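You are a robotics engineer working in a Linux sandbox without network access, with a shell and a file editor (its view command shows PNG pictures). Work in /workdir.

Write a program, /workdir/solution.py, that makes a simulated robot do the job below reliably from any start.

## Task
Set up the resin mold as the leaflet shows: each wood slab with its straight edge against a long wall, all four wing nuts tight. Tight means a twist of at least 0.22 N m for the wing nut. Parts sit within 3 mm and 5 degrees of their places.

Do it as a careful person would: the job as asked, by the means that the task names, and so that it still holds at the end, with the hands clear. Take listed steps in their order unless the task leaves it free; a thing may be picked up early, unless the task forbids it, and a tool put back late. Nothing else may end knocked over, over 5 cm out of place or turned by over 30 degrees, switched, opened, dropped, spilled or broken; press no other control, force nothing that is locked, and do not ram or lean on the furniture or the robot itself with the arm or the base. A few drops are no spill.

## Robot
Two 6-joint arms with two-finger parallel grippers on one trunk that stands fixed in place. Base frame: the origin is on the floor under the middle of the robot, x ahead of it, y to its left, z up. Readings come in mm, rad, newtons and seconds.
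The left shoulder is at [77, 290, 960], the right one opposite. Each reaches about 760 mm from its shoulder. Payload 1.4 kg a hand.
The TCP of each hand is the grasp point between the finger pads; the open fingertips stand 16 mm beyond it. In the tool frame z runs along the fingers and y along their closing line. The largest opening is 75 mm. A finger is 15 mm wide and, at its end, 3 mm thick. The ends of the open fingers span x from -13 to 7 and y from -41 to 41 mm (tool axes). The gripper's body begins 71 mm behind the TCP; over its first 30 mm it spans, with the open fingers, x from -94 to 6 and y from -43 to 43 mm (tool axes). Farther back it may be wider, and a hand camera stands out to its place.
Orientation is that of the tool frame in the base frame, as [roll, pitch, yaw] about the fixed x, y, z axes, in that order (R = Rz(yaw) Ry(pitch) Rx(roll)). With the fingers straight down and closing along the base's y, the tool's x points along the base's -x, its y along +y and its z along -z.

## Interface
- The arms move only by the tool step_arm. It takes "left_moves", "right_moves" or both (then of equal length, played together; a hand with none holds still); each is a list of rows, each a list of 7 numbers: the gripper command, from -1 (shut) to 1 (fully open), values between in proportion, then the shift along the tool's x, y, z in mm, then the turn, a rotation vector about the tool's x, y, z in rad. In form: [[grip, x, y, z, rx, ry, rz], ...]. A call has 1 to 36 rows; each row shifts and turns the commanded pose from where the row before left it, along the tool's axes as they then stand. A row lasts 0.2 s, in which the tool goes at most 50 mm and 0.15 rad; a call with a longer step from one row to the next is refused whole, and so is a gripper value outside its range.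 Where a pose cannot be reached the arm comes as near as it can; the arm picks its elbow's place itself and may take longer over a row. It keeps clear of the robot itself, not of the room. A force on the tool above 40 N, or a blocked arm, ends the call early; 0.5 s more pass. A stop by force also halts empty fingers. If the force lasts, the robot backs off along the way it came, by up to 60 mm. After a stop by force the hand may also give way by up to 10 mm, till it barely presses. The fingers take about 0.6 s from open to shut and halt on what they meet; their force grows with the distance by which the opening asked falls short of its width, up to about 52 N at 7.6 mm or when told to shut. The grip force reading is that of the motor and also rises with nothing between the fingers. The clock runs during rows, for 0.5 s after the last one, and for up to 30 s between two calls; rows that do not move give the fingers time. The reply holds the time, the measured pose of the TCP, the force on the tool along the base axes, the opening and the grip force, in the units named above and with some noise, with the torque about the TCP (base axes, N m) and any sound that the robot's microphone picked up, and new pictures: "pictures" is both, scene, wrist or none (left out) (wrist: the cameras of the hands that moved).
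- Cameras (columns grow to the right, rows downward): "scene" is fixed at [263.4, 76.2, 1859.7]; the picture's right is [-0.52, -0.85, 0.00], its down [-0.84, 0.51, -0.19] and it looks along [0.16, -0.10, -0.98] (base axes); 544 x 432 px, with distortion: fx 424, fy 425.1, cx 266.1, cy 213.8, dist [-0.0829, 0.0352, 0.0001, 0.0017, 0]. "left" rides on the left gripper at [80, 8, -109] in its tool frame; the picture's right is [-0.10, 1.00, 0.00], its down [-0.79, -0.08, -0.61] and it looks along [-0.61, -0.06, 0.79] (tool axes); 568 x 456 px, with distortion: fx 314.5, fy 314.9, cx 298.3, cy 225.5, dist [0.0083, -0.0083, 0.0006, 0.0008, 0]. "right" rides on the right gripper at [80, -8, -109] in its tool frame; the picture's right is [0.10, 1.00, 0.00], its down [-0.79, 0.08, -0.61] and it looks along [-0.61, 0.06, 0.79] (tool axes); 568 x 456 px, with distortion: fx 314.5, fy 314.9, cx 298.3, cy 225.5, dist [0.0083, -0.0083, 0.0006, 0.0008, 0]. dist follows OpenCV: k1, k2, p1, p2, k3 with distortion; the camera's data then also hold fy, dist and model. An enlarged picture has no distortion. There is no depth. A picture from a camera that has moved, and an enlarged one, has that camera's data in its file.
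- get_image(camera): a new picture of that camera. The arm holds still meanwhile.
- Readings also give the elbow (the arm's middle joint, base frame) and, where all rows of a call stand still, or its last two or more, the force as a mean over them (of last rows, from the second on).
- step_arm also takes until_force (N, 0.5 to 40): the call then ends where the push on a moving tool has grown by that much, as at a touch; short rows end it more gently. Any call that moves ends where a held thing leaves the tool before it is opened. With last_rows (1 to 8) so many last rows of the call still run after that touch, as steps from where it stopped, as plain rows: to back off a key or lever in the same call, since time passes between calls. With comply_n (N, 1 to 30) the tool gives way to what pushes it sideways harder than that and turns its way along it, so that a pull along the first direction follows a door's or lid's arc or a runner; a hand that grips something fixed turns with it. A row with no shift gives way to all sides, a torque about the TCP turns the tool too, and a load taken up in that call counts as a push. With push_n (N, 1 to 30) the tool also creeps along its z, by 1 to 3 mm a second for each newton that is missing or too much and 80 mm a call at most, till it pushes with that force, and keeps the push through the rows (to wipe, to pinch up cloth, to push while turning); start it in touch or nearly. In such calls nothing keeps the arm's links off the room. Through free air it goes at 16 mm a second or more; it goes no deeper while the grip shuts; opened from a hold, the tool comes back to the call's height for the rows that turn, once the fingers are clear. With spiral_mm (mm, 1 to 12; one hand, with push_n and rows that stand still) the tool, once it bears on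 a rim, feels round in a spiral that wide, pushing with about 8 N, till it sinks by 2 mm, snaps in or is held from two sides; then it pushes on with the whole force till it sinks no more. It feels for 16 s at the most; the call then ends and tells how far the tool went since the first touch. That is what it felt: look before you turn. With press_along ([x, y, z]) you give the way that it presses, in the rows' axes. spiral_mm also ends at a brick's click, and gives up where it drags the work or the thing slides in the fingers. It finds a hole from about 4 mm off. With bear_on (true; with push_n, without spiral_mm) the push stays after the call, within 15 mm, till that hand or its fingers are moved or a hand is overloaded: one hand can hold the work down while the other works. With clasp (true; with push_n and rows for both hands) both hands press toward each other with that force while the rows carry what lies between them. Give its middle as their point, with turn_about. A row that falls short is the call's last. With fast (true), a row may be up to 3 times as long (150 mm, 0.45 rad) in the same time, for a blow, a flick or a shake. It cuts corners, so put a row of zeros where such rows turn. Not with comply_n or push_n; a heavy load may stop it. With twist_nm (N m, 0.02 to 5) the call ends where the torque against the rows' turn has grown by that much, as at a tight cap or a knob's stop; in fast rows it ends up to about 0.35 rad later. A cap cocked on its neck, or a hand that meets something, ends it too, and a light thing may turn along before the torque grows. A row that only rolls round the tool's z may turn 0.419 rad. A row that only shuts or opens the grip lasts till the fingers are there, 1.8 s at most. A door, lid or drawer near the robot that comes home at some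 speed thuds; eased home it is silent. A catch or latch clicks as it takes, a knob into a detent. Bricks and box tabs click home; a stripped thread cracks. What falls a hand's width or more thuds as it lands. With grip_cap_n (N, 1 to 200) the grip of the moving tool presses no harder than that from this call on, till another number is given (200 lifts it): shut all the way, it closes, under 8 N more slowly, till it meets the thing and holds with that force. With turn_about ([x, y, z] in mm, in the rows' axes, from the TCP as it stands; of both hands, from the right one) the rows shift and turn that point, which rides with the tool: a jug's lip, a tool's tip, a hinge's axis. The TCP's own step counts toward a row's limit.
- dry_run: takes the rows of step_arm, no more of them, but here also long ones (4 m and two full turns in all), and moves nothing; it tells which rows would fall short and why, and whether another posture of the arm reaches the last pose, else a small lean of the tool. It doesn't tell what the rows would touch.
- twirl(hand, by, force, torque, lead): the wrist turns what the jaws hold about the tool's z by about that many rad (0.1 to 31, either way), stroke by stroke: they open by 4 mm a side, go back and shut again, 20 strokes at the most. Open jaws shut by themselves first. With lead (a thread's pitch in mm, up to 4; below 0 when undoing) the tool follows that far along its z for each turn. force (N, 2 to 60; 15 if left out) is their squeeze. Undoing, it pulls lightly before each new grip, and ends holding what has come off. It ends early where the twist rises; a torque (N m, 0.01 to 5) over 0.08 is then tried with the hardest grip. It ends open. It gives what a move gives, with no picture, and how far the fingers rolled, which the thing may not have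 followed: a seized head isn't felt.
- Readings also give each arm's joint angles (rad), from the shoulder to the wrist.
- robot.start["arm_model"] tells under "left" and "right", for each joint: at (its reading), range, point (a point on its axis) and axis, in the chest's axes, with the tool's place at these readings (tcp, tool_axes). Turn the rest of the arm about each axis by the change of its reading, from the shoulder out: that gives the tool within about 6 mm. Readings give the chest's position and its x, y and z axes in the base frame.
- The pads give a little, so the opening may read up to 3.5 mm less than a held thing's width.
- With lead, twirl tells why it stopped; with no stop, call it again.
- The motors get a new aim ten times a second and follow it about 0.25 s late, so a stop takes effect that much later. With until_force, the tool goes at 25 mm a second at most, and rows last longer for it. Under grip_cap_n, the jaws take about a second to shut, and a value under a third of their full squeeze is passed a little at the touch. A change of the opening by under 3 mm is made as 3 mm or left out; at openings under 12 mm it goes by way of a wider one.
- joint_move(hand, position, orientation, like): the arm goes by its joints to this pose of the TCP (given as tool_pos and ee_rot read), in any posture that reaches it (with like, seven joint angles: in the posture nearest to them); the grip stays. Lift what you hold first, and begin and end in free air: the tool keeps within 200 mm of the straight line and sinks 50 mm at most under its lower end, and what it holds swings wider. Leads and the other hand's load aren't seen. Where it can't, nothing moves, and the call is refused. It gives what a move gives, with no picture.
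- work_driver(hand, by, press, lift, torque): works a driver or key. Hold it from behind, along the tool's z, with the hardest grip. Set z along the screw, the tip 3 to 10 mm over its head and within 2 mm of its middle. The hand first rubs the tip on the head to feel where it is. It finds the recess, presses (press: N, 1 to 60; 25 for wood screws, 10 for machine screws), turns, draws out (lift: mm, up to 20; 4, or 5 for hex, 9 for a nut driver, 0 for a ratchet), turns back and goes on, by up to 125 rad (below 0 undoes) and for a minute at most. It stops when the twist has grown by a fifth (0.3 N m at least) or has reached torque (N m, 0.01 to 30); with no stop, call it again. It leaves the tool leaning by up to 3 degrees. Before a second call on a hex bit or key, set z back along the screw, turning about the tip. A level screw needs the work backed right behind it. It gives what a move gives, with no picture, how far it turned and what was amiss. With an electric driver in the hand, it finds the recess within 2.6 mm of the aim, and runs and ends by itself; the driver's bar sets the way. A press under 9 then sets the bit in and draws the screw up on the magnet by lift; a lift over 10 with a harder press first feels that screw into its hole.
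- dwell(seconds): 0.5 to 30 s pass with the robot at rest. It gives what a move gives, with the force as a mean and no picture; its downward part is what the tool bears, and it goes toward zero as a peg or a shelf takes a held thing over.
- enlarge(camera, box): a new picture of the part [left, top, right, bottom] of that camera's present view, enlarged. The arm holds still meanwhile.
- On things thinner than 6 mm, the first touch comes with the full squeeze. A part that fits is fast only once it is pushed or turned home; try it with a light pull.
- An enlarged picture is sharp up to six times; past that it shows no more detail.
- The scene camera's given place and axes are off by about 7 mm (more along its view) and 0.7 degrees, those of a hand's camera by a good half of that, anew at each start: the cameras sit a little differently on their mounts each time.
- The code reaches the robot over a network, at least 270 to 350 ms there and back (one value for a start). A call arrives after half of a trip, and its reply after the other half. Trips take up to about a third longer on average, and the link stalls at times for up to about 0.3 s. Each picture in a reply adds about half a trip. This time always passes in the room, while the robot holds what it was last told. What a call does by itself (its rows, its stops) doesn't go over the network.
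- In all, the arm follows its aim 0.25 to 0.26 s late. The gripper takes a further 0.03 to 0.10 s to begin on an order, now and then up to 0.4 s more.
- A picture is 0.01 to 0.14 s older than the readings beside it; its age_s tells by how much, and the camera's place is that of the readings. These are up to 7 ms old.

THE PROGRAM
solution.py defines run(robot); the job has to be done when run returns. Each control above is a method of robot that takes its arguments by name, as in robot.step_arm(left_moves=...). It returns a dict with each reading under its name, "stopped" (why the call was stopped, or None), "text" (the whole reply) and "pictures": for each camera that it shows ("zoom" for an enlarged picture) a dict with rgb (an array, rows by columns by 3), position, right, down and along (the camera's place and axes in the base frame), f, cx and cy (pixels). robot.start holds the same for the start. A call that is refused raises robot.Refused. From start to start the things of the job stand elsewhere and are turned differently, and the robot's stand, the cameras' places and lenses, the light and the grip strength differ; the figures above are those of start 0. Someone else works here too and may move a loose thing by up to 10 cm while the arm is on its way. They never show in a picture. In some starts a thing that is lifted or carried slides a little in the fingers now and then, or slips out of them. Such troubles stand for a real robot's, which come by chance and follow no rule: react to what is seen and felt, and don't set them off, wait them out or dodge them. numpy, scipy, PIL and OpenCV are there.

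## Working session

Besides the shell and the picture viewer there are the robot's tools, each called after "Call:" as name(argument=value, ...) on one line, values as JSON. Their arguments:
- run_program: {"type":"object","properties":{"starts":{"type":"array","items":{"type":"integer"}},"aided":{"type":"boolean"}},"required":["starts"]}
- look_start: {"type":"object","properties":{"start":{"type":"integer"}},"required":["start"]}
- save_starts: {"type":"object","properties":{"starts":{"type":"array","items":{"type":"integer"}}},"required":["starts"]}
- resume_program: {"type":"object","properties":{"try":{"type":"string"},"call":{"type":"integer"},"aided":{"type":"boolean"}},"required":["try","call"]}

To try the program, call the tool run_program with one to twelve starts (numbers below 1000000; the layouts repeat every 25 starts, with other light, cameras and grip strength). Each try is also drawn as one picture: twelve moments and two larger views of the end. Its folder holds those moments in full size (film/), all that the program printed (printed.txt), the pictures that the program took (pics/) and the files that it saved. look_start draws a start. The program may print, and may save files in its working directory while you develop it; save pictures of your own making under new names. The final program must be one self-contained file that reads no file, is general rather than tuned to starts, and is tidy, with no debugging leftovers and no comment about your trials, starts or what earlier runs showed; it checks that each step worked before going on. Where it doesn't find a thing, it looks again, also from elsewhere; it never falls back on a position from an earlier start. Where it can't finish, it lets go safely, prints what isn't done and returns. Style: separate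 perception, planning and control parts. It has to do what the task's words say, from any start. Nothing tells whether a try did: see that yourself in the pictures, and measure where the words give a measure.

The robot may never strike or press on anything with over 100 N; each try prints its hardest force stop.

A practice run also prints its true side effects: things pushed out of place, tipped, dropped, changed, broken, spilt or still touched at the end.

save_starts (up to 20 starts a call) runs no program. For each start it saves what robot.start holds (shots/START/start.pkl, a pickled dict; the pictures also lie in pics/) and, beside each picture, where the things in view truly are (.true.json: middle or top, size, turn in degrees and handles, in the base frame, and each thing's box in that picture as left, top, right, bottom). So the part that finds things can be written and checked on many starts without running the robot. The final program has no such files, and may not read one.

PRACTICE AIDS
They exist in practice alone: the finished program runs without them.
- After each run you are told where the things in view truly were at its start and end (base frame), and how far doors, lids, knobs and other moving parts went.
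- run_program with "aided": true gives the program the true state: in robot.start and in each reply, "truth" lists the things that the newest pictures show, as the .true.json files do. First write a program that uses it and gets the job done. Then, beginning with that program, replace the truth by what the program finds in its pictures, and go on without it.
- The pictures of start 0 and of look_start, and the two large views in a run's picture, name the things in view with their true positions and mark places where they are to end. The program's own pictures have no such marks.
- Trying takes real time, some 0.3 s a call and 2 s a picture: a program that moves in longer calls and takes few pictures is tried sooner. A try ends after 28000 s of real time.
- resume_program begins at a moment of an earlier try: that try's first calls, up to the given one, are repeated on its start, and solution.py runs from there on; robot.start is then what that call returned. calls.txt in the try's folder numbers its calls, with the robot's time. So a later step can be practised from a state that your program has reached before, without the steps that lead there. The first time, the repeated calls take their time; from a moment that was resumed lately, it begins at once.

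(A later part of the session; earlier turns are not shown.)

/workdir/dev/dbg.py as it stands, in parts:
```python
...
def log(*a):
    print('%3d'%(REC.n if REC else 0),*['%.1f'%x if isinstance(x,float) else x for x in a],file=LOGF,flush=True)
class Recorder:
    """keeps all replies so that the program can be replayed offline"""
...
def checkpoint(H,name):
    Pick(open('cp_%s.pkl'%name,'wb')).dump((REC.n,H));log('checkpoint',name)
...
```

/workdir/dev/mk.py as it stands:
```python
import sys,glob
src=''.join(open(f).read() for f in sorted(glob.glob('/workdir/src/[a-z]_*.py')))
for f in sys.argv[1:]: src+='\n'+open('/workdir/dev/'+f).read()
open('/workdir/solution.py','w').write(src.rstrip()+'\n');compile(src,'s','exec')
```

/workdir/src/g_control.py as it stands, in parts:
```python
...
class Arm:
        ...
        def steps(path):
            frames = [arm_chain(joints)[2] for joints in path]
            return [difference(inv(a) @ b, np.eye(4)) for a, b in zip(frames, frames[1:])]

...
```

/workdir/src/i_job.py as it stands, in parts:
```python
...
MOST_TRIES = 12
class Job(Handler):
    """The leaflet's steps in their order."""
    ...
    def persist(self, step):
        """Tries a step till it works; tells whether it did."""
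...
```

View /workdir/view/a.png

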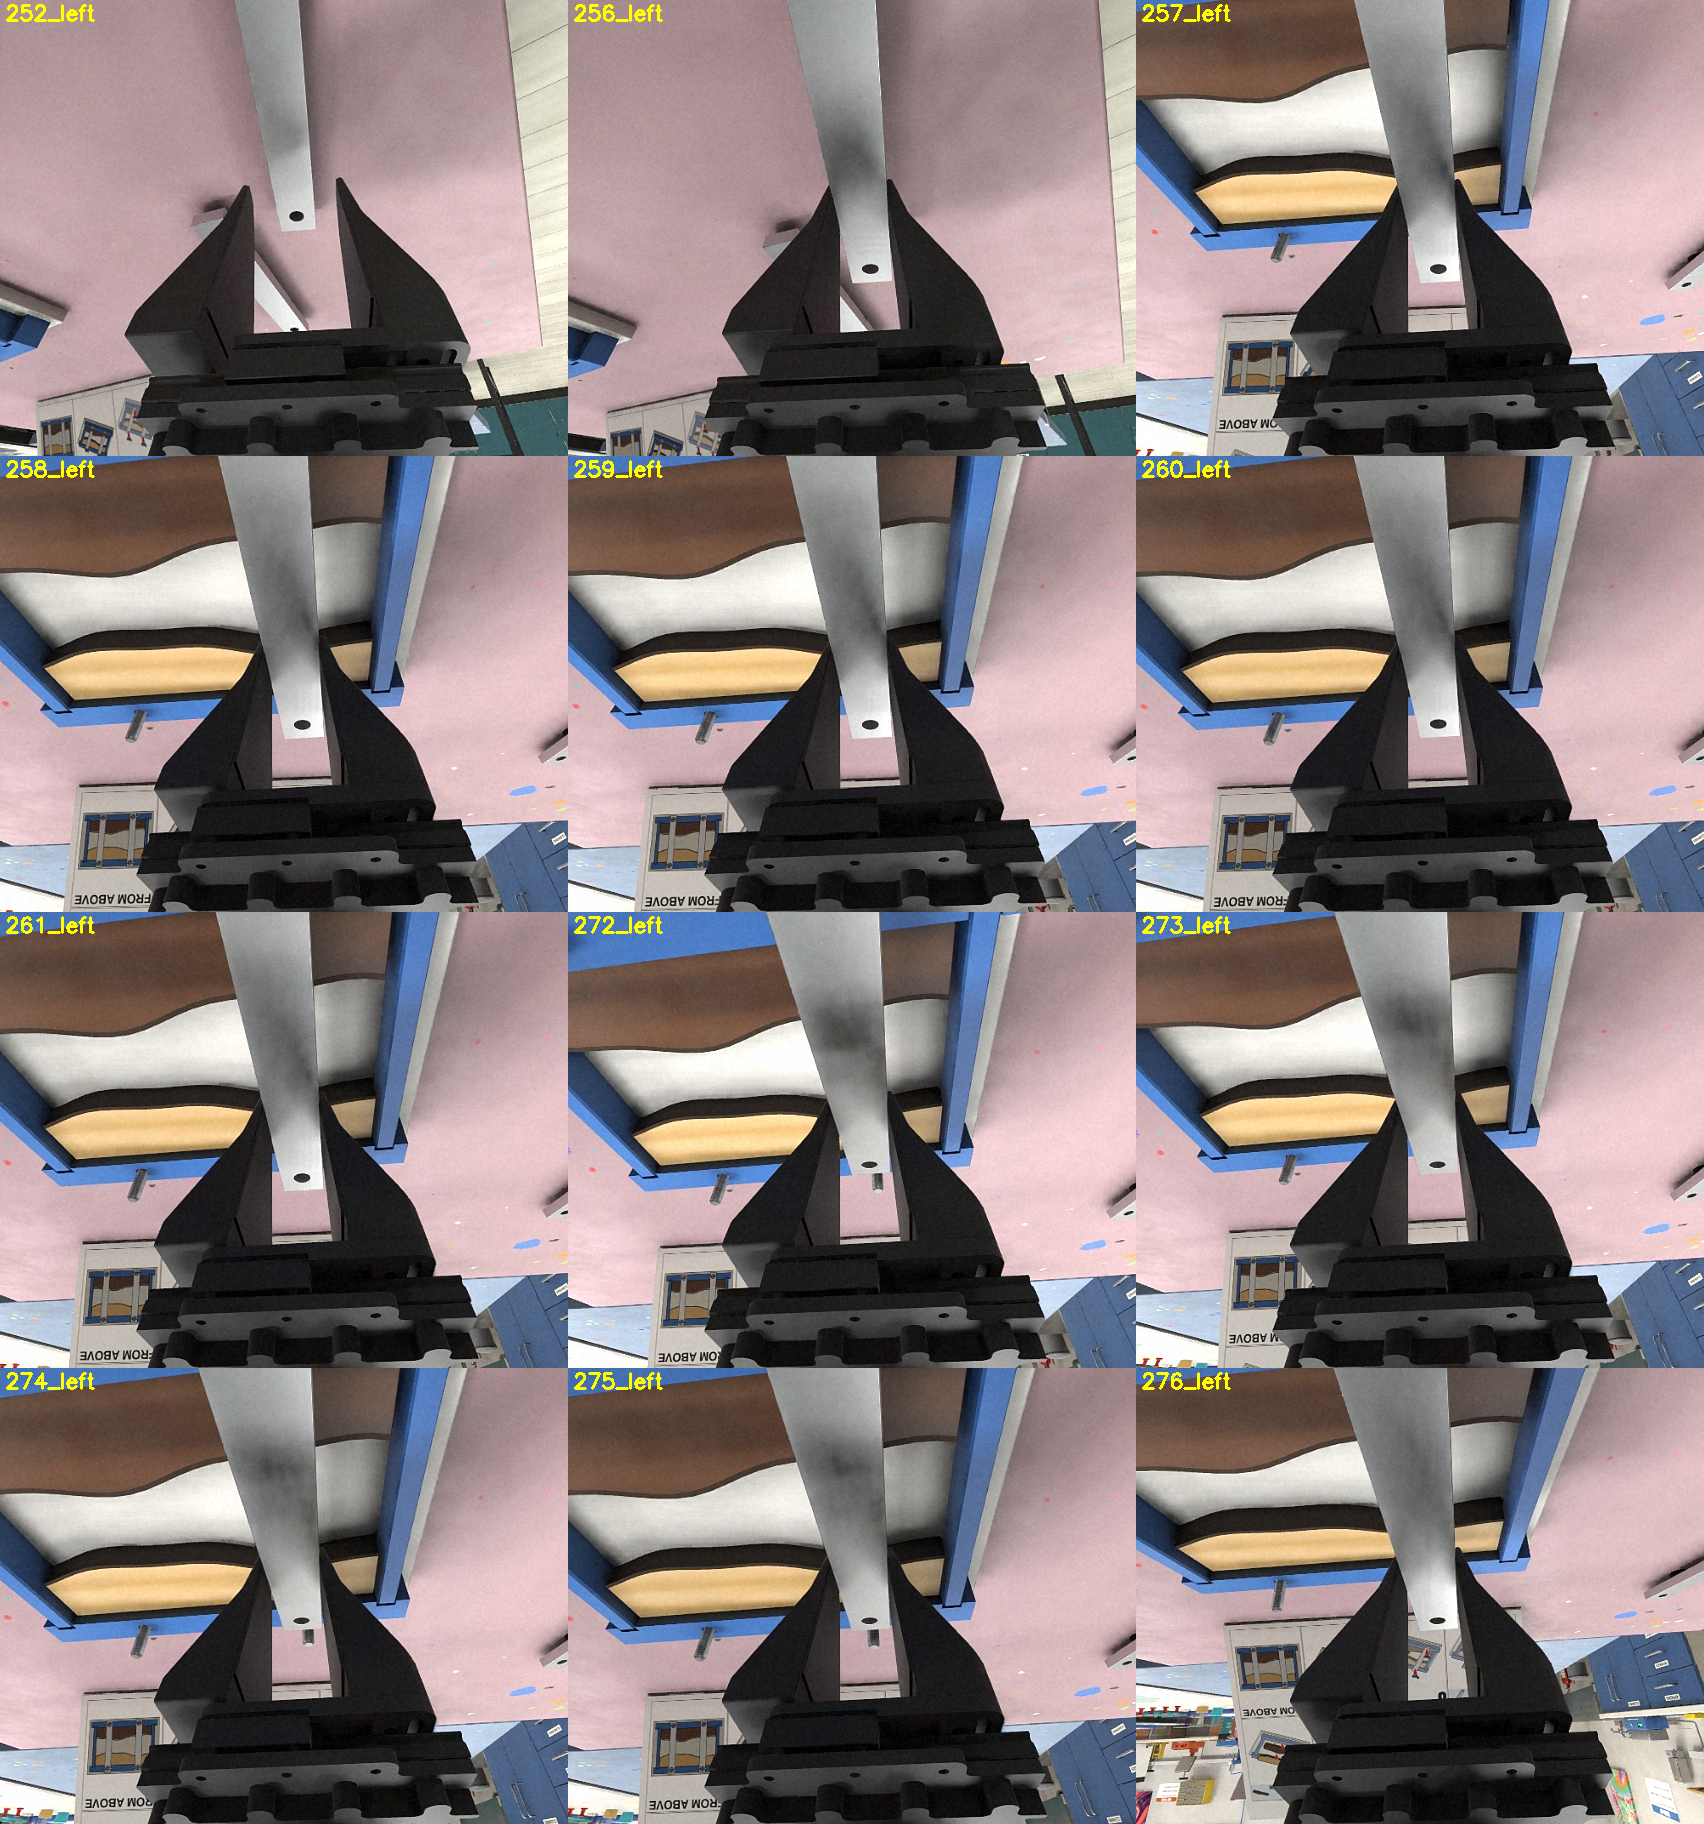

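```bash
cd /workdir && cat src/e_world.py; cat dev/final.py
```

```text
# ======================================================================================
# Perception: the map of the table and the parts
# ======================================================================================
TABLE_HEIGHT, TABLE_SPREAD = 740.0, 25.0  # a work table's usual height, till the cameras tell
WORK_AREA = np.array([[150.0, -750.0], [900.0, 850.0]])


def on_plane(shift, turn_deg):
    """The spread of a thing that lies on a level face."""
    return spread([shift, shift, 0.05], [0.03, 0.03, turn_deg])


class Sight:
    """Pictures from one place of a camera, with what hides things in them."""

    def __init__(self, camera, views, screens):
        self.camera, self.views, self.screens = camera, views, screens
        self.table = camera.table_tint(views[0])


class Relief:
    """How high things stand on the table, as a grid. Zones are outlines to keep free."""
    STEP = 2.0

    def __init__(self, world, but=(), zones=()):
        self.level, self.grown = world.level, {}
        layers = [(outline, self.level + 5) for outline in zones]
        solids = [(frame, solid) for frame, steps, _ in world.furniture() for solid in steps]
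        for body in world.resting():
            if body not in but:
                solids += [(body.pose, solid) for solid in body.shape.extras]
                corners = apply(body.pose, at_height(body.shape.footprint, body.shape.height))
                layers.append((corners, corners[:, 2].max()))
        for frame, solid in solids:
            corners = apply(frame, solid.corners)
            layers.append((cv2.convexHull(corners[:, :2].astype(np.float32))[:, 0], corners[:, 2].max()))
        self.heights = np.full(self.cells(WORK_AREA[1])[::-1], self.level, np.float32)
        self.last = self.cells(WORK_AREA[1]) - 1
        for outline, top in sorted(layers, key=lambda layer: layer[1]):
            cv2.fillPoly(self.heights, [self.cells(outline)], float(top))

    def cells(self, points):
        return ((points[..., :2] - WORK_AREA[0]) / self.STEP).round().astype(np.int32)

    def clearance(self, points, margin):
        """How high the points are over everything within the margin to their sides."""
        if margin not in self.grown:
            size = 2 * round(margin / self.STEP) + 1
            self.grown[margin] = cv2.dilate(self.heights, cv2.getStructuringElement(cv2.MORPH_ELLIPSE, (size, size)))
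        columns, rows = np.clip(self.cells(points), 0, self.last).T
        return (points[:, 2] - self.grown[margin][rows, columns]).min()

    def resting(self, shape, x, y, yaw):
        """The pose against the table in which a part at this place comes to rest on what lies under it."""
        xs, slopes = np.linspace(-0.48, 0.48, 41) * shape.length, np.linspace(-0.3, 0.3, 61) * (shape.kind is not NUT)
        cells = np.clip(self.cells(apply(flat(x, y, 0, yaw), np.outer(xs, [1, 0, 0]))), 0, self.last)
        profile = ndimage.grey_opening(self.heights[cells[:, 1], cells[:, 0]], 3) - self.level
        heights = (profile - np.outer(slopes, xs)).max(axis=1)
        best = np.argmin(heights + np.abs(slopes))
        return flat(x, y, heights[best], yaw) @ pose(rot_y(-np.arctan(slopes[best])))


class World:
    """Where the table and the parts are believed to be."""

    def __init__(self):
        self.belief = Belief()
        self.table = self.belief.add(Node(None, flat(0, 0, TABLE_HEIGHT)), spread([0, 0, TABLE_SPREAD], 0))
        self.bodies = [self.belief.add(Body(shape, None, np.eye(4)), np.zeros(6))
                       for shape, count in KIT.items() for _ in range(count)]
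        self.base = self.bodies[0]
        self.outline, self.leaflet = None, None

    @property
    def level(self):
        return self.table.pose[2, 3]

    def known(self, shape=None):
        return [body for body in self.bodies if body.parent is not None and shape in (None, body.shape.kind)]

    def lost(self, shape=None):
        return [body for body in self.bodies if body.parent is None and shape in (None, body.shape)]

    def loose(self, shape=None):
        return [body for body in self.known(shape) if body.parent is self.table and body is not self.base]

    def mounted(self, shape=None):
        return [body for body in self.known(shape) if body.parent is self.base]

    def resting(self):
        return [body for body in self.known() if not isinstance(body.parent, Hand)]

    def attach(self, body, parent, local, sigma):
        body.parent, body.state = parent, local
        self.belief.forget(body, sigma)

    def perch(self, body, place, shift, turn_deg):
        """Puts a body at a place against the table; if that is off its top, height and tilt are unsure."""
        loft = spread([0, 0, 4], [8, 8, 0]) * (abs(place[2, 3]) > 3)
        self.attach(body, self.table, place, on_plane(shift, turn_deg) + loft)

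    def lay(self, body, frame, shift=3.0, turn_deg=2.0):
        self.attach(body, self.table, flat(frame[0, 3], frame[1, 3], 0, yaw_of(frame)), on_plane(shift, turn_deg))

    def lose(self, body, fallen=False):
        self.attach(body, None, np.eye(4), np.zeros(6))
        body.shape, body.fallen = body.shape.kind, body.fallen or fallen

    def blockers(self, sight, but):
        return sight.screens() + [(body.pose, body.shape.solids, 1.0) for body in self.known() if body is not but]

    def in_sight(self, sight):
        lens, view, out = inv(sight.camera.pose), sight.views[0], []
        for body in self.known():
            local = apply(lens @ body.pose, body.shape.rim[::8])
            if (view.shows(view.project(local)) & (local[:, 2] > 30)).any():
                out.append(body)
        return out

    def refine(self, sight, reaches=(8, 4, 2.5), start=None, extra=()):
        """Fits everything in sight to the pictures."""
        for body in self.bodies:
            body.seen, body.support = 0.0, 0.0
        return fit(self.belief, sight.views, sight.camera, self.in_sight(sight) + list(extra), sight.screens,
                   reaches, start)

    def group(self, body):
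        """The body and what is mounted on it."""
        return [body] + [other for other in self.known() if other.parent is body]

    def agreement(self, bodies=None):
        """How much edge of the bodies the last fit saw, and the share of it that agreed."""
        bodies = bodies or self.bodies
        seen = sum(body.seen for body in bodies)
        return seen, sum(body.seen * body.support for body in bodies) / max(seen, 1)

    def confirms(self, body, least=0.6):
        return self.agreement(self.group(body))[1] > least

    def update(self, sight, doubts=None, wide=False):
        """Fits all in sight. Where that goes badly it searches by colour: first for a shift of the
        whole view, then for each doubted body within its spread."""
        before, outcomes, doubts = self.belief.save(), [], doubts or {}
        large = [body for body in self.in_sight(sight) if body.shape.kind is not NUT]
        still = [body for body in large if body.parent is not sight.camera.parent]
        searches = [(None, []), (None, still)][::-1 if wide else 1]
        searches += [(body, [other for other in self.group(body) if other in large]) for body in doubts]
        for doubted, group in searches:
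            if outcomes and not group:
                continue
            self.belief.restore(before)
            if doubted is not None:
                self.belief.loosen(doubted, doubts[doubted])
            start = None
            if group:
                start = sweep(self.belief, sight.views[0], sight.camera, group, sight.table, sight.screens())
            self.refine(sight, start=start)
            seen, share = self.agreement()
            tallies = [(body.seen, body.support) for body in self.bodies]
            outcomes.append((seen * (share - 0.5) - 5 * len(outcomes), self.belief.save(), tallies))
            sure = all(self.confirms(body, 0.86 if isinstance(body.parent, Hand) else 0.7) for body in doubts)
            if sure and share > 0.75:
                break
        _, best, tallies = max(outcomes, key=lambda outcome: outcome[0])
        self.belief.restore(best)
        for body, tally in zip(self.bodies, tallies):
            body.seen, body.support = tally

    def facing(self, sight, body):
        """1 if a long wall's notches show on the side where they are believed to be, -1 if on the other, else 0."""
        if body.shape is not LONG_WALL or body.support < 0.6:
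            return 0
        blockers = self.blockers(sight, body)
        contrast = sum(notch_contrast(view, sight.camera.pose, body, blockers) for view in sight.views)
        return np.sign(contrast) * (abs(contrast) > 0.25)

    def drop_missing(self, sight):
        """Gives up the loose parts that should have shown well in the last fit and did not, or show turned round."""
        missing = [body for body in self.loose() if self.facing(sight, body) < 0
                   or (body.seen > 0.12 * len(body.shape.rim) + 25 and body.support < 0.3)]
        for body in missing:
            self.lose(body)
        return missing

    def sharpest(self, sight, body):
        """The most enlarged of the views that show the body's middle."""
        local = apply(inv(sight.camera.pose), body.pose[:3, 3] + UP * body.shape.height)
        return max(sight.views, key=lambda view: view.focal[0] * view.shows(view.project(local), 10))

    def align_wings(self, sight, nut):
        """Turns a nut about its axis to where its wings show best."""
        local, lens, blockers, view = nut.state, sight.camera.pose, self.blockers(sight, nut), self.sharpest(sight, nut)
        turns, scores = rad(np.arange(0, 180, 6)), []
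        for turn in turns:
            nut.state = local @ flat(0, 0, 0, turn)
            scores.append(edge_score(view, lens, nut, blockers, 1.5) @ [1, -0.1])
        nut.state = local @ flat(0, 0, 0, turns[np.argmax(scores)])

    def match_nut(self, sight, nut, heights=(0,)):
        """Places against the table, so many mm over a nut's, in which its edges lie best on those of a close-up."""
        turn, shift = match_edges(self.sharpest(sight, nut), sight.camera.pose, nut, 14)
        frame = inv(self.table.pose) @ shifted(nut.pose, shift) @ flat(0, 0, 0, turn)
        ray = (inv(self.table.pose) @ sight.camera.pose - frame)[:3, 3]
        return [shifted(frame, ray * ((nut.state - frame)[2, 3] + height) / ray[2]) for height in heights]

    def try_place(self, sight, body, shape, place):
        """Fits a lost body, in this shape, from a proposed place; returns how well it agrees, and where."""
        before, nut, body.shape = self.belief.save(), shape.kind is NUT, shape
        self.perch(body, place, 8, 15 if nut else 4)
        blockers, lens, fill = self.blockers(sight, body), sight.camera.pose, 1.0
        views = [self.sharpest(sight, body)] if nut else sight.views[1:] or sight.views
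        grain = norm((body.pose - lens)[:3, 3]) / views[0].focal[0]
        if shape in LYING[NUT] and grain < 0.35:
            self.perch(body, self.match_nut(sight, body)[0], 2, 4)
            fit(self.belief, views, sight.camera, [body], lambda: blockers, (12, 7))
        elif shape in LYING[NUT]:
            frames = [body.pose @ flat(0, 0, 0, turn) for turn in rad(np.arange(0, 360, 12))]
            frame, fill = match_silhouette(views[0], lens, sight.table, shape.extras, frames)
            self.perch(body, inv(self.table.pose) @ frame, 1, 5)
        else:
            fit(self.belief, views, sight.camera, [body], lambda: blockers, (8, 4))
            self.belief.loosen(body, on_plane(2, 10) if nut else on_plane(4, 2))
        if shape is NUT:
            self.align_wings(sight, body)
        fit(self.belief, views, sight.camera, [body], lambda: blockers, (4, 2.5) if nut else (6, 4, 2.5))
        log('      try', shape.name, shape is shape.kind, deg6(difference(place, np.eye(4))), deg6(difference(body.state, np.eye(4))), '%.0f %.2f %.2f' % (body.seen, body.support, fill))
        quality = body.support * min(1, body.seen / min(0.35 * len(shape.rim) + 4, 120), 0.4 + fill)
        unlikely = abs(place[2, 3]) > 3 if nut else shape is not shape.kind
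        unclear = grain > 1.7 if nut else shape is LONG_WALL and self.facing(sight, body) < 1
        quality, place = quality - shape.lookalike * unlikely - unclear, body.state
        self.belief.restore(before)
        self.lose(body)
        return quality, shape, place

    def propose(self, sight, shape, perched):
        """Places against the table where a lost part may lie in this shape: on the table itself, or on other parts."""
        eye, level = sight.camera.pose[:3, 3], self.level + max(shape.height, 10)
        covers = [(body.pose, body.shape.solids, 0) for body in self.known()
                  if not perched or body.shape.colour == shape.colour]
        top = TopView(sight.views, sight.camera.pose, sight.screens() + self.furniture() + covers, level,
                      WORK_AREA, 1.0 if shape is NUT else 2.0)
        top.keep_within(self.outline)
        count = len(self.lost(shape.kind)) + 2 + 2 * (shape.kind is NUT) + 2 * perched
        spots = (propose_nuts if shape is NUT else propose_long)(top, shape, sight.table, count, perched)
        if not perched:
            return [flat(x, y, 0, yaw) for x, y, yaw in spots]
        relief, places = Relief(self), []
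        for x, y, yaw in spots:
            rests = {height: relief.resting(shape, *([x, y] + (eye[:2] - [x, y]) * height / (eye[2] - level)), yaw)
                     for height in range(0, 56, 5)}
            places.append(cheapest((abs(place[2, 3] - height), place) for height, place in rests.items()))
        return [place for place in places if place[2, 3] > 3]

    def find_again(self, sight, body):
        """Searches the pictures for a loose part that does not show where it was believed to be."""
        hints = self.match_nut(sight, body, (-3.5, 0, 3.5)) if body.shape.kind is NUT else []
        self.lose(body)
        self.discover(sight, [body.shape], hints, 0.62)
        self.refine(sight, (4, 2.5))
        if body.shape in LYING[NUT] and body.state[2, 3] < 5:
            self.lay(body, body.pose)

    def discover(self, sight, kinds=KIT, hints=(), least=0.72):
        """Searches the pictures for the parts that are lost, also at the hinted places."""
        for kind in kinds:
            lost = sorted(self.lost(kind), key=lambda body: body.fallen)
            if not lost:
                continue
            fits, fallen = [], lost[-1].fallen
            for shape in [kind] + LYING.get(kind, []) * fallen:
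                places = [*hints, *self.propose(sight, shape, perched=False)]
                if fallen:
                    places += self.propose(sight, shape, perched=True)
                turns = [0] if kind is NUT else np.arange(0, shape.period - 0.1, np.pi)
                fits += [self.try_place(sight, lost[0], shape, place @ flat(0, 0, 0, turn))
                         for place in places for turn in turns]
            for quality, shape, place in sorted(fits, key=lambda entry: -entry[0]):
                if lost and quality > least:
                    lost[-1].shape = shape
                    self.perch(lost[-1], place, 6, 3)
                    log('   found', shape.name, shape is kind, '%.2f' % quality, deg6(difference(place, np.eye(4))), self.overlaps(lost[-1]))
                    if self.overlaps(lost[-1]):
                        self.lose(lost[-1])
                    else:
                        lost.pop()
            if kind is BASE and self.known(BASE):
                self.refine(sight)
                if self.base.pose[0, 1] < 0:
                    self.base.state = self.base.state @ flat(0, 0, 0, np.pi)
                if self.leaflet is None:
                    self.find_leaflet(sight)

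    def find_leaflet(self, sight):
        """The leaflet leans on its stand behind the base's first place: finds the outline of its grey sheet."""
        view, lens, half = sight.views[0], inv(sight.camera.pose), LEAFLET_WIDTH / 2
        grey = likeness(tint(cv2.blur(view.rgb, (2, 2))), "paper", sight.table)
        rim, ways = along_line([(half, 0), (half, LEAFLET_HEIGHT), (-half, LEAFLET_HEIGHT), (-half, 0), (half, 0)], 20)
        inward = ways[:, ::-1] * [-1, 1]
        bands = np.array([rim + 6 * inward, rim - 6 * inward]) @ [[0, 1, 0], [LEAFLET_SLOPE, 0, 1]]

        def contrast(frame):
            pixels = view.project(apply(lens @ frame, bands)).astype(np.float32)
            inner, outer = cv2.remap(grey, pixels, None, cv2.INTER_LINEAR)
            return (inner - 0.7 * outer).mean()

        x, y = self.base.pose[:2, 3]
        self.leaflet = max((flat(x + dx, y + dy, self.level, rad(yaw)) for dx in range(112, 190, 6)
                            for dy in range(-140, 141, 6) for yaw in range(-6, 7, 2)), key=contrast)

    def find_outline(self, sight):
        top = TopView(sight.views, sight.camera.pose, [], self.level, WORK_AREA, 2.0)
        self.outline = table_outline(top, sight.table)

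    def on_table(self, points):
        """How far inside the table's edges each point is."""
        outline = self.outline.astype(np.float32)
        return np.array([cv2.pointPolygonTest(outline, (float(x), float(y)), True) for x, y, *_ in points])

    def furniture(self):
        """The leaflet on its stand, as blockers."""
        if self.leaflet is None:
            return []
        ys = (-LEAFLET_WIDTH / 2 - 8, LEAFLET_WIDTH / 2 + 8)
        steps = [Solid(box((0.85 * LEAFLET_SLOPE * z - 5, LEAFLET_DEPTH), ys, (0, z + 30)))
                 for z in np.arange(0, LEAFLET_HEIGHT, 30)]
        return [(self.leaflet, steps, 0.0)]

    def overlaps(self, body):
        inner = apply(body.pose, body.shape.face * [1, 1, 0] + [0, 0, 1.5])
        return any((other.shape.solids[0].distance(apply(inv(other.pose), inner)) < -1).mean() > 0.1
                   for other in self.known() if other is not body)


"""Builds the final solution from src/ without the debugging statements."""
import glob, re, sys, ast, collections
parts = []
for f in sorted(glob.glob('/workdir/src/[a-z]_*.py')):
    lines = [l for l in open(f).read().split('\n')
             if not re.match(r'\s*(log\(|log_look\(|checkpoint\(|if missing: log\()', l)]
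    parts.append('\n'.join(lines).strip('\n'))
src = '\n\n\n'.join(parts) + '\n'
out = sys.argv[1] if len(sys.argv) > 1 else '/workdir/solution.py'
open(out, 'w').write(src)
tree = ast.parse(src)
for i, l in enumerate(src.split('\n'), 1):
    if len(l) > 120 or l != l.rstrip(): print('long', i, len(l), l.strip()[:60])
if '\n\n\n\n' in src: print('too many blanks')
names = collections.Counter(re.findall(r'[A-Za-z_]\w*', src))
for node in ast.walk(tree):
    if isinstance(node, (ast.FunctionDef, ast.ClassDef)) and names[node.name] < 2: print('unused', node.name)
    if isinstance(node, ast.Attribute) and isinstance(node.ctx, ast.Store):
        if not any(isinstance(n, ast.Attribute) and n.attr == node.attr and isinstance(n.ctx, ast.Load) for n in ast.walk(tree)): print('unread attr', node.attr)
    if isinstance(node, ast.FunctionDef):
        stores = {n.id for n in ast.walk(node) if isinstance(n, ast.Name) and isinstance(n.ctx, ast.Store)} | {a.arg for a in node.args.args}
        loads = {n.id for n in ast.walk(node) if isinstance(n, ast.Name) and isinstance(n.ctx, ast.Load)}
        for n in stores - loads - {'_', 'self'}: print('unused local', node.name, n)
top = {n.name for n in tree.body if isinstance(n, (ast.FunctionDef, ast.ClassDef))}
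top |= {n.id for s in tree.body if isinstance(s, ast.Assign) for t in s.targets for n in ast.walk(t) if isinstance(n, ast.Name)}
loads = {n.id for n in ast.walk(tree) if isinstance(n, ast.Name) and isinstance(n.ctx, ast.Load)}
print('unused top', top - loads - {'run'})
for node in ast.walk(tree):
    if isinstance(node, ast.FunctionDef):
        stores = {n.id for n in ast.walk(node) if isinstance(n, ast.Name) and isinstance(n.ctx, ast.Store)} | {a.arg for a in node.args.args}
        if stores & top: print('shadows', node.name, stores & top)
import builtins
allstores = {n.id for n in ast.walk(tree) if isinstance(n, ast.Name) and isinstance(n.ctx, ast.Store)} | {a.arg for n in ast.walk(tree) if isinstance(n, ast.arguments) for a in n.args + n.kwonlyargs + [x for x in (n.vararg, n.kwarg) if x]} | {n.name for n in ast.walk(tree) if isinstance(n, (ast.FunctionDef, ast.ClassDef, ast.ExceptHandler))}
print('undefined', loads - allstores - set(dir(builtins)) - {'np', 'cv2', 'functools', 'itertools', 'ndimage', 'ConvexHull', 'Rotation'})
print(len(src.split('\n')), 'lines')
```

```bash
cd /workdir && cat > dev/x22.py <<'E'
def run(robot):
    J=Job(Recorder(robot));steps=list(J.steps())
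    global MOST_TRIES
    for i in range(11):
        if i==9: MOST_TRIES=2
        checkpoint(J,'%02d'%i);log('STEP',i,steps[i][0])
        if not J.persist(steps[i][1]): print('failed',i,J.trouble);break
        J.done+=1
E
python dev/mk.py dbg.py x22.py && sed -n 1,140p src/b_models.py | grep -nE "PLACES|NEAR_WALL|FAR_WALL|STUD|BAR" ; grep -nE -A2 "PLACES =|NEAR_WALL|^BAR|^STUD" src/b_models.py | head -50
```

```text
4:STUD_X, STUD_Y, STUD_RADIUS, STUD_TOP = 60.0, 81.0, 4.0, 65.0
5:STUDS = [(sx * STUD_X, sy * STUD_Y) for sy in (-1, 1) for sx in (-1, 1)]
9:BARK = 2.2  # by how much a slab's underside is wider than its top
110:        return [Solid(prism(circle(x, y, STUD_RADIUS), PLATE_TOP, STUD_TOP)) for x, y in STUDS]
113:        heights = np.arange(PLATE_TOP + 4, STUD_TOP - 2.5, 1.5)
114:        return joined(super().edges(eye), *(post_sides(x, y, 3.85, heights, eye, DARK_EDGE) for x, y in STUDS))
4:STUD_X, STUD_Y, STUD_RADIUS, STUD_TOP = 60.0, 81.0, 4.0, 65.0
5:STUDS = [(sx * STUD_X, sy * STUD_Y) for sy in (-1, 1) for sx in (-1, 1)]
6-PLATE_TOP, WALL_HEIGHT = 15.0, 26.0
7-NOTCH_X, NOTCH_WIDTH, NOTCH_DEPTH = 116.0, 13.2, 5.0
--
9:BARK = 2.2  # by how much a slab's underside is wider than its top
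10-# An edge bounds the top face, bounds the part's hue, has its darker side inside, or none of these.
11-FACE_EDGE, HUE_EDGE, DARK_EDGE, ANY_EDGE = range(4)
--
275:BAR = Shape("clamp bar", "metal", rectangle(189.7, 23.6), 17.5, 6.0,
276-            holes=[(-STUD_Y, 0, 4.65), (STUD_Y, 0, 4.65)], period=np.pi)
277-NUT = NutShape("wing nut", "metal", circle(0, 0, 8.4, 32), 10.2, 2.5, holes=[(0, 0, 4.35)],
--
279:BAR_ON_SIDE = LyingBarShape(outline=rectangle(189.7, 9.6), tip_height=8.0, **rolled(BAR, 23.8))
280-LYING = {LONG_WALL: [Shape(outline=rectangle(263.6, 25.6), tip_height=6.0, period=np.pi, **rolled(LONG_WALL, 21.8))],
281-         SHORT_WALL: [BevelledShape(outline=rectangle(147, 24), footprint=rectangle(149, 26), tip_height=2.5,
--
292:BAR_TOP = SLAB_TOP + BAR.height
293:NEAR_WALL, FAR_WALL = flat(0, -STUD_Y, PLATE_TOP), flat(0, STUD_Y, PLATE_TOP, np.pi)
294:SHORT_WALL_PLACES = [flat(side * NOTCH_X, 0, PLATE_TOP, np.pi / 2) for side in (-1, 1)]
295:SLAB_PLACES = {WALNUT: flat(0, WALNUT.width / 2 - INNER_FACE, PLATE_TOP),
296-               MAPLE: flat(0, INNER_FACE - MAPLE.width / 2, PLATE_TOP, np.pi)}
297:BAR_PLACES = [flat(side * STUD_X, 0, SLAB_TOP, np.pi / 2) for side in (-1, 1)]
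298:NUT_PLACES = [flat(x, y, BAR_TOP) for x, y in STUDS]
299-
300-
```

Call:
run_program(starts=[297])

```text
start 297: the program ran to its end; ended at 696 s after 259 calls; force stops 0; side effects: river bar1 is still touched; picture: runs/078_start297/film.png
truly, at the start (base frame, mm): long mold wall middle [567.0, 195.0, 753.0], turned 0.0 degrees; short mold wall middle [388.0, 139.0, 753.0], turned 1.0 degrees; walnut slab middle [521.0, -207.0, 749.0], turned -1.0 degrees; clamp bar middle [589.0, 340.0, 749.0], turned 77.0 degrees; long mold wall middle [562.0, 261.0, 753.0], turned 0.0 degrees; short mold wall middle [365.0, -91.0, 753.0], turned -5.0 degrees; maple slab middle [477.0, -293.0, 749.0], turned -9.0 degrees; clamp bar middle [452.0, 451.0, 749.0], turned 63.0 degrees; wing nut middle [428.0, -426.0, 750.0], turned -165.0 degrees; wing nut middle [483.0, -383.0, 750.0], turned -91.0 degrees; wing nut middle [597.0, -378.0, 750.0], turned 138.0 degrees; wing nut middle [638.0, -423.0, 750.0], turned -176.0 degrees
truly, at the end (base frame, mm): long mold wall middle [344.0, -1.0, 768.0], turned -91.0 degrees; short mold wall middle [426.0, 114.0, 768.0], turned 89.0 degrees; walnut slab middle [379.0, -3.0, 764.0], turned -91.0 degrees; clamp bar middle [589.0, 340.0, 749.0], turned 77.0 degrees; long mold wall middle [507.0, -3.0, 768.0], turned 89.0 degrees; short mold wall middle [423.0, -119.0, 768.0], turned -91.0 degrees; maple slab middle [473.0, -3.0, 764.0], turned 89.0 degrees; clamp bar middle [408.0, 61.0, 825.0], turned 89.0 degrees; wing nut middle [428.0, -426.0, 750.0], turned -165.0 degrees; wing nut middle [483.0, -383.0, 750.0], turned -91.0 degrees; wing nut middle [597.0, -378.0, 750.0], turned 138.0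 degrees; wing nut middle [638.0, -423.0, 750.0], turned -176.0 degrees; mold base middle [425.0, -1.0, 772.0], turned -91.0 degrees; mold leaflet middle [801.0, -52.0, 873.0], turned -93.0 degrees
failed 9 the clamp bar did not go in
```

```bash
cd /workdir; awk '/STEP 9/{p=1} p' runs/078_start297/log.txt | cut -c1-190; grep -n "look l" runs/078_start297/log.txt | head -50 | cut -c1-120; ls runs/078_start297/ov | tail -30 | tr '\n' ' '
```

```text
181 STEP 9 a clamp bar
181 plan clamp bar left True 0.2 [474.9 433.9] [424.6  53.5]
183    look l 298 0.83 
184   over [-0.1 -1.   2.1  0.2 -0.2  0.1]
185   lower [-0.7 -0.6 -0.9  0.   0.1 -0. ]
186   shut 23.4 23.6 [  0.   0. 180.]
187    look l 174 0.86 
187   held [-0.2  0.1  1.1  0.  -0.7 -0.1]
188    look l 910 0.94 
189    look l 865 0.95 
189   line [-1.4 -1.   4.6 -0.1  0.1  0.1]
190    look l 868 0.95 
190   line [-1.5 -1.   4.9  0.1  0.3  0.1]
191    look l 866 0.94 
191   line [-1.5 -0.8  4.7  0.2  0.   0.1]
192    look l 865 0.95 
192   line [-1.5 -0.8  4.8  0.2  0.1  0.2]
193   work [-2.9 -1.  -3.3  0.2  0.7  0.1]
194   work [-1.7  0.2 -3.5  0.4  1.1  0.1]
195   work [ 0.1  1.2 -3.8  0.3  1.   0.3]
196   work [ 0.   1.3 -4.4  0.6  0.7 -0.1]
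197   work [-0.1  0.5 -4.5  0.3  0.9  0.1]
198   work [ 0.4  0.1 -4.2  0.7  0.9 -0.2]
199   work [ 0.3 -0.  -4.3  0.4  0.9 -0.2]
202    look l 957 0.90 cla 212 0.69
203    look l 925 0.95 
203   line [ 6.1  0.5  3.7  0.2 -0.9 -0.3]
204    look l 920 0.94 
204   line [ 6.   0.6  3.8  0.1 -0.9 -0.2]
205    look l 921 0.94 
205   line [ 6.   0.6  3.4  0.  -1.  -0.3]
206    look l 918 0.95 
206   line [ 5.8  0.9  3.   0.2 -1.2 -0.5]
207   work [ 4.4  1.  -0.2  0.3 -0.9 -0.4]
208   work [ 2.3 -0.  -1.5  0.4 -1.7  0.1]
209   work [ 2.2  0.1 -2.1  0.2 -2.1 -0. ]
210   work [ 2.1  0.3 -3.   0.4 -2.2  0.1]
211   work [ 2.1  0.5 -6.   0.3 -2.9 -0.2]
212   home [ 2.6  2.2 12.4  0.5 -0.7 -0.5]
213   home [ 2.3  1.4 12.4  0.5 -0.5 -0.5]
214   home [ 2.3  0.9 12.1  0.4 -0.6 -0.5]
216 MISHAP the clamp bar did not go in
220    look l 644 0.91 
222   down [-4.8  1.  -1.6  0.2  0.7 -0.1]
225    look l 709 0.95 
225 plan clamp bar left True 0.1 [452.  186.5] [424.8  52.9]
226    look l 724 0.92 
229   over [ 2.3 -1.8  2.4 -0.1 -0.5 -0.2]
230   lower [-1.5  1.2 -1.9  0.2  0.6  0.2]
231   shut 23.4 23.6 [  0.   0. 180.]
232    look l 739 0.95 
232   held [ 2.6  0.1  1.4  0.1  1.4 -0.3]
233    look l 920 0.95 
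234    look l 877 0.95 
234   line [-1.6  0.4  0.7  0.1  0.4  0.3]
235    look l 870 0.94 
235   line [-1.7 -0.1 -0.4  0.   0.3 -0. ]
236    look l 867 0.95 
236   line [-1.6 -0.4 -1.3 -0.   0.3 -0. ]
237    look l 872 0.95 
237   line [-0.6 -0.9  3.  -0.4  0.   0. ]
238   work [-3.1 -0.9  1.   0.3  0.6  0.5]
239   work [-2.3  0.7  0.9  0.5  0.9  0. ]
240   work [-2.1  1.1  1.2  0.7  1.1  0.4]
241   work [-1.9  1.   2.2  1.1  1.8  0.1]
242   work [-2.   1.1  2.2  1.2  2.1  0.3]
243   work [-1.5  0.7  2.5  1.4  2.5  0.1]
244   work [-2.1  0.4  2.5  1.8  2.6  0.1]
247    look l 926 0.94 
248    look l 875 0.94 
248   line [-0.9  1.6  1.4  0.3 -0.4 -0.3]
249    look l 883 0.95 
249   line [-0.8  1.2 -2.5  0.2  0.2  0.1]
250    look l 883 0.95 
250   line [-0.7  1.  -1.8  0.1  0.2  0.1]
251   work [-1.8 -0.7  0.7 -0.   0.4  0.3]
252   work [-1.2  0.2  1.   0.4  0.6  0.1]
253   work [-1.1 -1.6  1.1 -0.1  0.8  0.1]
254   work [-0.4 -0.3  1.  -0.2  0.8 -0.3]
255   work [-0.6 -0.8  1.3 -0.3  1.   0.1]
256   work [-0.6  0.3  1.3 -0.2  1.3  0.1]
257   work [-0.5  1.3  1.1 -0.1  1.4 -0.3]
259 MISHAP the clamp bar did not go in
51:  7    look l 539 0.98 
55:  8    look l 691 1.00 
60:  9    look l 505 0.89 
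61: 10    look l 380 1.00 
62: 11    look l 781 0.97 
71: 19    look l 735 0.96 
75: 23    look l 709 0.95 
77: 24    look l 530 0.89 
78: 25    look l 522 0.92 
80: 26    look l 520 0.93 
82: 27    look l 522 0.93 
87: 33    look l 663 0.86 
93: 38    look l 415 0.99 
97: 42    look l 403 0.99 
99: 43    look l 574 0.98 
101: 48    look l 611 0.98 
123: 73    look l 514 0.97 cla 17 0.33
127: 78    look l 490 0.96 
129: 79    look l 848 0.99 win 18 0.67
131: 84    look l 903 0.96 
133: 85    look l 773 0.97 cla 42 0.64
137: 89    look l 635 1.00 
139: 90    look l 301 0.96 
140: 91    look l 235 1.00 
142: 92    look l 234 1.00 
144: 93    look l 240 1.00 
146: 94    look l 245 1.00 
150: 99    look l 419 0.96 
156:104    look l 528 0.96 
160:109    look l 411 0.96 
162:110    look l 493 0.99 
163:111    look l 457 0.99 
167:116    look l 477 0.98 
252:183    look l 298 0.83 
256:187    look l 174 0.86 
258:188    look l 910 0.94 
259:189    look l 865 0.95 
261:190    look l 868 0.95 
263:191    look l 866 0.94 
265:192    look l 865 0.95 
274:202    look l 957 0.90 cla 212 0.69
275:203    look l 925 0.95 
277:204    look l 920 0.94 
279:205    look l 921 0.94 
281:206    look l 918 0.95 
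292:220    look l 644 0.91 
294:225    look l 709 0.95 
296:226    look l 724 0.92 
300:232    look l 739 0.95 
302:233    look l 920 0.95 
169.jpg 170.jpg 175.jpg 176.jpg 181.jpg 183.jpg 187.jpg 188.jpg 189.jpg 190.jpg 191.jpg 192.jpg 202.jpg 203.jpg 204.jpg 205.jpg 206.jpg 220.jpg 225.jpg 226.jpg 232.jpg 233.jpg 234.jpg 235.jpg 236.jpg 237.jpg 247.jpg 248.jpg 249.jpg 250.jpg 
```

```bash
cd /workdir && python3 - <<'E'
import cv2,numpy as np
d='/workdir/runs/078_start297/ov/'
ims=[cv2.imread(d+n+'.jpg')[:760,100:1000] for n in ('192','206','237','250')]
cv2.imwrite('/workdir/view/a.png',np.vstack([np.hstack(ims[:2]),np.hstack(ims[2:])]))
E
cat src/g_control.py
```

```text
# ======================================================================================
# Control: the arms
# ======================================================================================
STIFFNESS = np.array([80.0, 80.0, 80.0, 12.0, 10.0, 10.0])  # N m per rad
STICTION = np.array([3.5, 12.0, 7.0, 6.0, 4.5, 5.0]) / 1000  # how far a joint's aim leads it
MOST_SAG = np.array([0.03, 0.09, 0.11, 0.08, 0.04, 0.06])


class Mishap(Exception):
    """A step did not work out."""


class Arm:
    """One arm with its gripper and camera. Poses are true ones, as the belief has them.

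    The soft joints stay behind their aim: by the sag from weight, and by what friction keeps stuck.
    The order is the opening that the fingers were last told, the load is the part between them.
    """

    def __init__(self, rig, name):
        self.rig, self.name, start, belief = rig, name, rig.reply, rig.world.belief
        foot = pose(position=np.add(start["chest position"], (60, 300 * SIDE[name], 0)))
        self.hand = belief.add(Hand(foot), Hand.SPREAD)
        picture = start["pictures"][name]
        mount = inv(self.read_pose()) @ picture_pose(picture)
        self.camera = belief.add(Camera(self.hand, mount, picture), spread(3.5, 0.3))
        self.note_readings()
        self.aim, self.order = self.joints, self.opening
        self.sag, self.stuck = np.zeros(6), np.zeros(6)
        self.fingers_seen, self.load, self.parked = False, None, False

    def reading(self, what):
        return self.rig.reply[f"{self.name}_{what}"]

    def read_pose(self):
        return pose(Rotation.from_euler("xyz", self.reading("ee_rot")).as_matrix(), self.reading("tool_pos"))

    def note_readings(self):
        self.joints = arm_joints(inv(self.hand.foot) @ self.read_pose())[0]
        self.opening = self.reading("grip_width")
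        self.hand.read(self.joints)

    @property
    def pose(self):
        return self.hand.pose

    def rows(self, aims, pace, turn_pace, ease):
        """Rows of step_arm that lead through the aims of the joints; eased ones keep the soft arm from swinging."""
        def steps(path):
            frames = [arm_chain(joints)[2] for joints in path]
            return [difference(inv(a) @ b, np.eye(4)) for a, b in zip(frames, frames[1:])]

        path = [self.aim]
        for aim in aims:
            for count in itertools.count(1 + int(np.abs(aim - path[-1])[1:4].max() * 300 / pace)):
                stage = np.linspace(path[-1], aim, count + 1)
                if all(norm(step[:3]) <= pace and norm(step[3:]) <= turn_pace for step in steps(stage)):
                    break
            path.extend(stage[1:])
        if ease:
            marks = np.arange(len(path))
            progress = np.convolve(np.pad(marks, 2, "edge"), np.ones(3) / 3, "valid")
            path = np.array([np.interp(progress, marks, column) for column in np.transpose(path)]).T
        grip = float(np.clip(2 * self.order / FULL_OPENING - 1, -1, 1))
        return [[grip, *map(float, step)] for step in steps(path)]

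    def drive(self, aims, pace=35.0, turn_pace=0.13, look=False, opening=None, ease=False, **options):
        """Leads the joints' aim through the given values, once the fingers are at the opening if one is given."""
        rows, aims, self.parked = [], [bent(aim, 0.33) for aim in aims], False
        if opening is not None:
            self.order = opening
            rows = self.rows([self.aim], pace, turn_pace, False)
        if aims:
            rows += self.rows(aims, pace, turn_pace, ease)
        for first in range(0, len(rows), 36):
            pictures = "wrist" if look and first + 36 >= len(rows) else "none"
            moves = {f"{self.name}_moves": rows[first:first + 36]}
            reply = self.rig.call("step_arm", pictures=pictures, **moves, **options)
            if reply["stopped"]:
                self.aim, self.stuck = self.joints, np.zeros(6)
                if "twist_nm" in options and "torque" in reply["stopped"]:
                    return
                raise Mishap(f"the {self.name} arm was stopped: {reply['stopped']}")
        self.aim = aims[-1] if aims else self.aim

    def lead(self, start, end):
        """By how much the aim must lead for the joints to go from start to end against friction."""
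        return np.clip(self.stuck + 3 * (end - start), -STICTION, STICTION)

    def travel(self, path, learn=0.7, **options):
        """Moves freely through the joint readings of the path."""
        aims, start = [], self.joints
        for joints in path:
            self.stuck = self.lead(start, joints)
            aims.append(joints + self.sag + self.stuck)
            start = joints
        self.drive(aims, ease=True, **options)
        if norm((arm_chain(path[-1])[2] - arm_chain(self.joints)[2])[:3, 3]) > 35:
            self.aim, self.sag, self.stuck = self.joints, np.zeros(6), np.zeros(6)
            raise Mishap(f"the {self.name} arm did not get where it was sent")
        self.sag = np.clip(self.sag + learn * (path[-1] - self.joints), -MOST_SAG, MOST_SAG)

    def press(self, poses, force=(0, 0, 0), **options):
        """Leads the tool through the poses, with the aim beyond them by what gives the force, in N."""
        aims, start = [], self.joints
        for tool, push in zip(poses, np.broadcast_to(force, (len(poses), 3))):
            joints = self.hand.joints_for(tool)
            points, axes, frame = arm_chain(joints)
            self.stuck, start = self.lead(start, joints), joints
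            torques = np.cross(axes, frame[:3, 3] - points) @ push / 1000
            aims.append(joints + self.sag + self.stuck + torques / STIFFNESS)
        self.drive(aims, **options)

    def relax(self, **options):
        """Brings the aim back to where the tool is, so that it stops pressing."""
        self.stuck = np.zeros(6)
        self.drive([self.joints + self.sag], **options)

    def line(self, start, end, step=25.0):
        """Joint readings along the straight way between two poses."""
        way = difference(end, start)
        count = max(1, int(np.ceil(max(norm(way[:3]) / step, norm(way[3:]) / 0.12))))
        return [self.hand.joints_for(blend(start, end, (i + 1) / count)) for i in range(count)]

    def move(self, *targets, **options):
        """Moves freely along straight ways through the poses."""
        starts = (self.pose, *targets)
        self.travel([joints for a, b in zip(starts, targets) for joints in self.line(a, b)], **options)

    def miss(self, target):
        return difference(target, self.pose)

    def settle(self, target, across=0.8, along=1.5, tries=4, turn=0.012):
        """Corrects till the tool is within so many mm of the pose, sideways and in height."""
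        for _ in range(tries):
            miss = self.miss(target)
            if norm(miss[:2]) < across and abs(miss[2]) < along and norm(miss[3:]) < turn:
                break
            self.move(target, learn=0.5)

    def set_opening(self, opening, **options):
        self.drive([], opening=opening, **options)

    @property
    def twist(self):
        """The torque against a clockwise turn of the hanging tool, in N m."""
        return self.reading("ft_torque")[2]

    def carrying(self, frame):
        """The tool's pose that puts what it holds at the frame."""
        return frame @ inv(self.load.state)

    def points(self):
        """Points all over the hand and what it holds, in the tool's axes."""
        points = hand_points(round(max(self.order, self.opening)))
        if self.load is None:
            return points
        return np.vstack([points, apply(self.load.state, self.load.shape.underside)])

    def screens(self):
        """What of the hand hides things from its camera."""
        return [(self.pose, hand_solids(round(self.opening)), 1.5 if self.fingers_seen else 7.0)]

    def calibrate_camera(self, sight):
        """Finds where the camera sits, from the open fingertips in its picture."""
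        belief = self.rig.world.belief
        before = belief.save()
        tips = [Body(FingerShape(side), self.hand, pose(position=(0, side * self.opening / 2, 0))) for side in (-1, 1)]
        fit(belief, sight.views, self.camera, tips, reaches=(20, 12, 6, 3, 2.5))
        self.fingers_seen = min(tip.support for tip in tips) > 0.85
        if not self.fingers_seen:
            belief.restore(before)

    def body_screens(self):
        """What of the arm hides things from other cameras."""
        points = apply(self.hand.true_foot, arm_chain(self.joints)[0])
        joints = [points[0] - 150 * UP, *points[1:5], apply(self.pose, (-30, 0, -70)), self.camera.pose[:3, 3]]
        cube = box(*[(-42, 42)] * 3)
        links = [Solid(np.vstack([a + cube, b + cube])) for a, b in zip(joints, joints[1:])]
        return [(np.eye(4), links, 0.0), (self.pose, hand_solids(round(self.opening)), 5.0)]


class Rig:
    """The robot with its two arms and three cameras."""

    def __init__(self, robot, world):
        self.robot, self.world, self.reply = robot, world, robot.start
        self.arms = [Arm(self, name) for name in SIDE]
        picture = robot.start["pictures"]["scene"]
        self.scene_camera = world.belief.add(Camera(None, picture_pose(picture), picture), spread(8, 0.6))

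    def call(self, control, **arguments):
        try:
            reply = getattr(self.robot, control)(**arguments)
        except self.robot.Refused as refusal:
            raise Mishap(f"{control} was refused: {refusal}") from refusal
        if "left_tool_pos" in reply:
            self.reply = reply
            for arm in self.arms:
                arm.note_readings()
        return reply

    def picture(self, camera):
        return View(self.call("get_image", camera=camera)["pictures"][camera])

    def enlarged(self, camera, view, centre, times):
        """An enlarged picture round a pixel of the camera's whole view."""
        size = view.size / times
        corner = np.clip(centre - size / 2, 0, view.size - size)
        window = [int(value) for value in (*corner, *(corner + size))]
        return View(self.robot.enlarge(camera=camera, box=window)["pictures"]["zoom"])

    def scene_sight(self, area=None, grain=1.1):
        """The scene camera's picture, with enlarged ones of about grain mm a pixel that cover the area's points."""
        view = self.picture("scene")
        screens = [screen for arm in self.arms for screen in arm.body_screens()]
        sight = Sight(self.scene_camera, [view], lambda: list(screens))
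        if area is None:
            return sight
        local = apply(inv(self.scene_camera.pose), area)
        times = np.clip(np.median(local[:, 2]) / view.focal[0] / grain, 1.5, 6)
        pixels = view.project(local)
        pixels, size = pixels[view.shows(pixels, 0)], view.size / times
        while len(pixels) > 0.02 * len(area):
            corner = pixels[pixels[:, 1].argmin()]
            band = pixels[pixels[:, 1] < corner[1] + size[1] - 6]
            centre = np.array([band[:, 0].min(), corner[1]]) - 3 + size / 2
            sight.views.append(self.enlarged("scene", view, centre, times))
            pixels = pixels[(np.abs(pixels - centre) > size / 2 - 2).any(axis=1)]
        return sight

    def hand_sight(self, arm, close_up=None, times=3.0):
        """The picture that came with the arm's last move, or a new one, and an enlarged one round a point."""
        picture = self.reply["pictures"].get(arm.name)
        views = [View(picture) if picture else self.picture(arm.name)]
        if close_up is not None:
            centre = views[0].project(apply(inv(arm.camera.pose), close_up))
            views.append(self.enlarged(arm.name, views[0], centre, times))
        self.world.belief.forget(arm.hand, Hand.PLAY_SPREAD, Hand.PLAY)
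        arm.hand.state = arm.hand.state * (np.arange(len(arm.hand.state)) < Hand.PLAY.start)
        return Sight(arm.camera, views, arm.screens)
```

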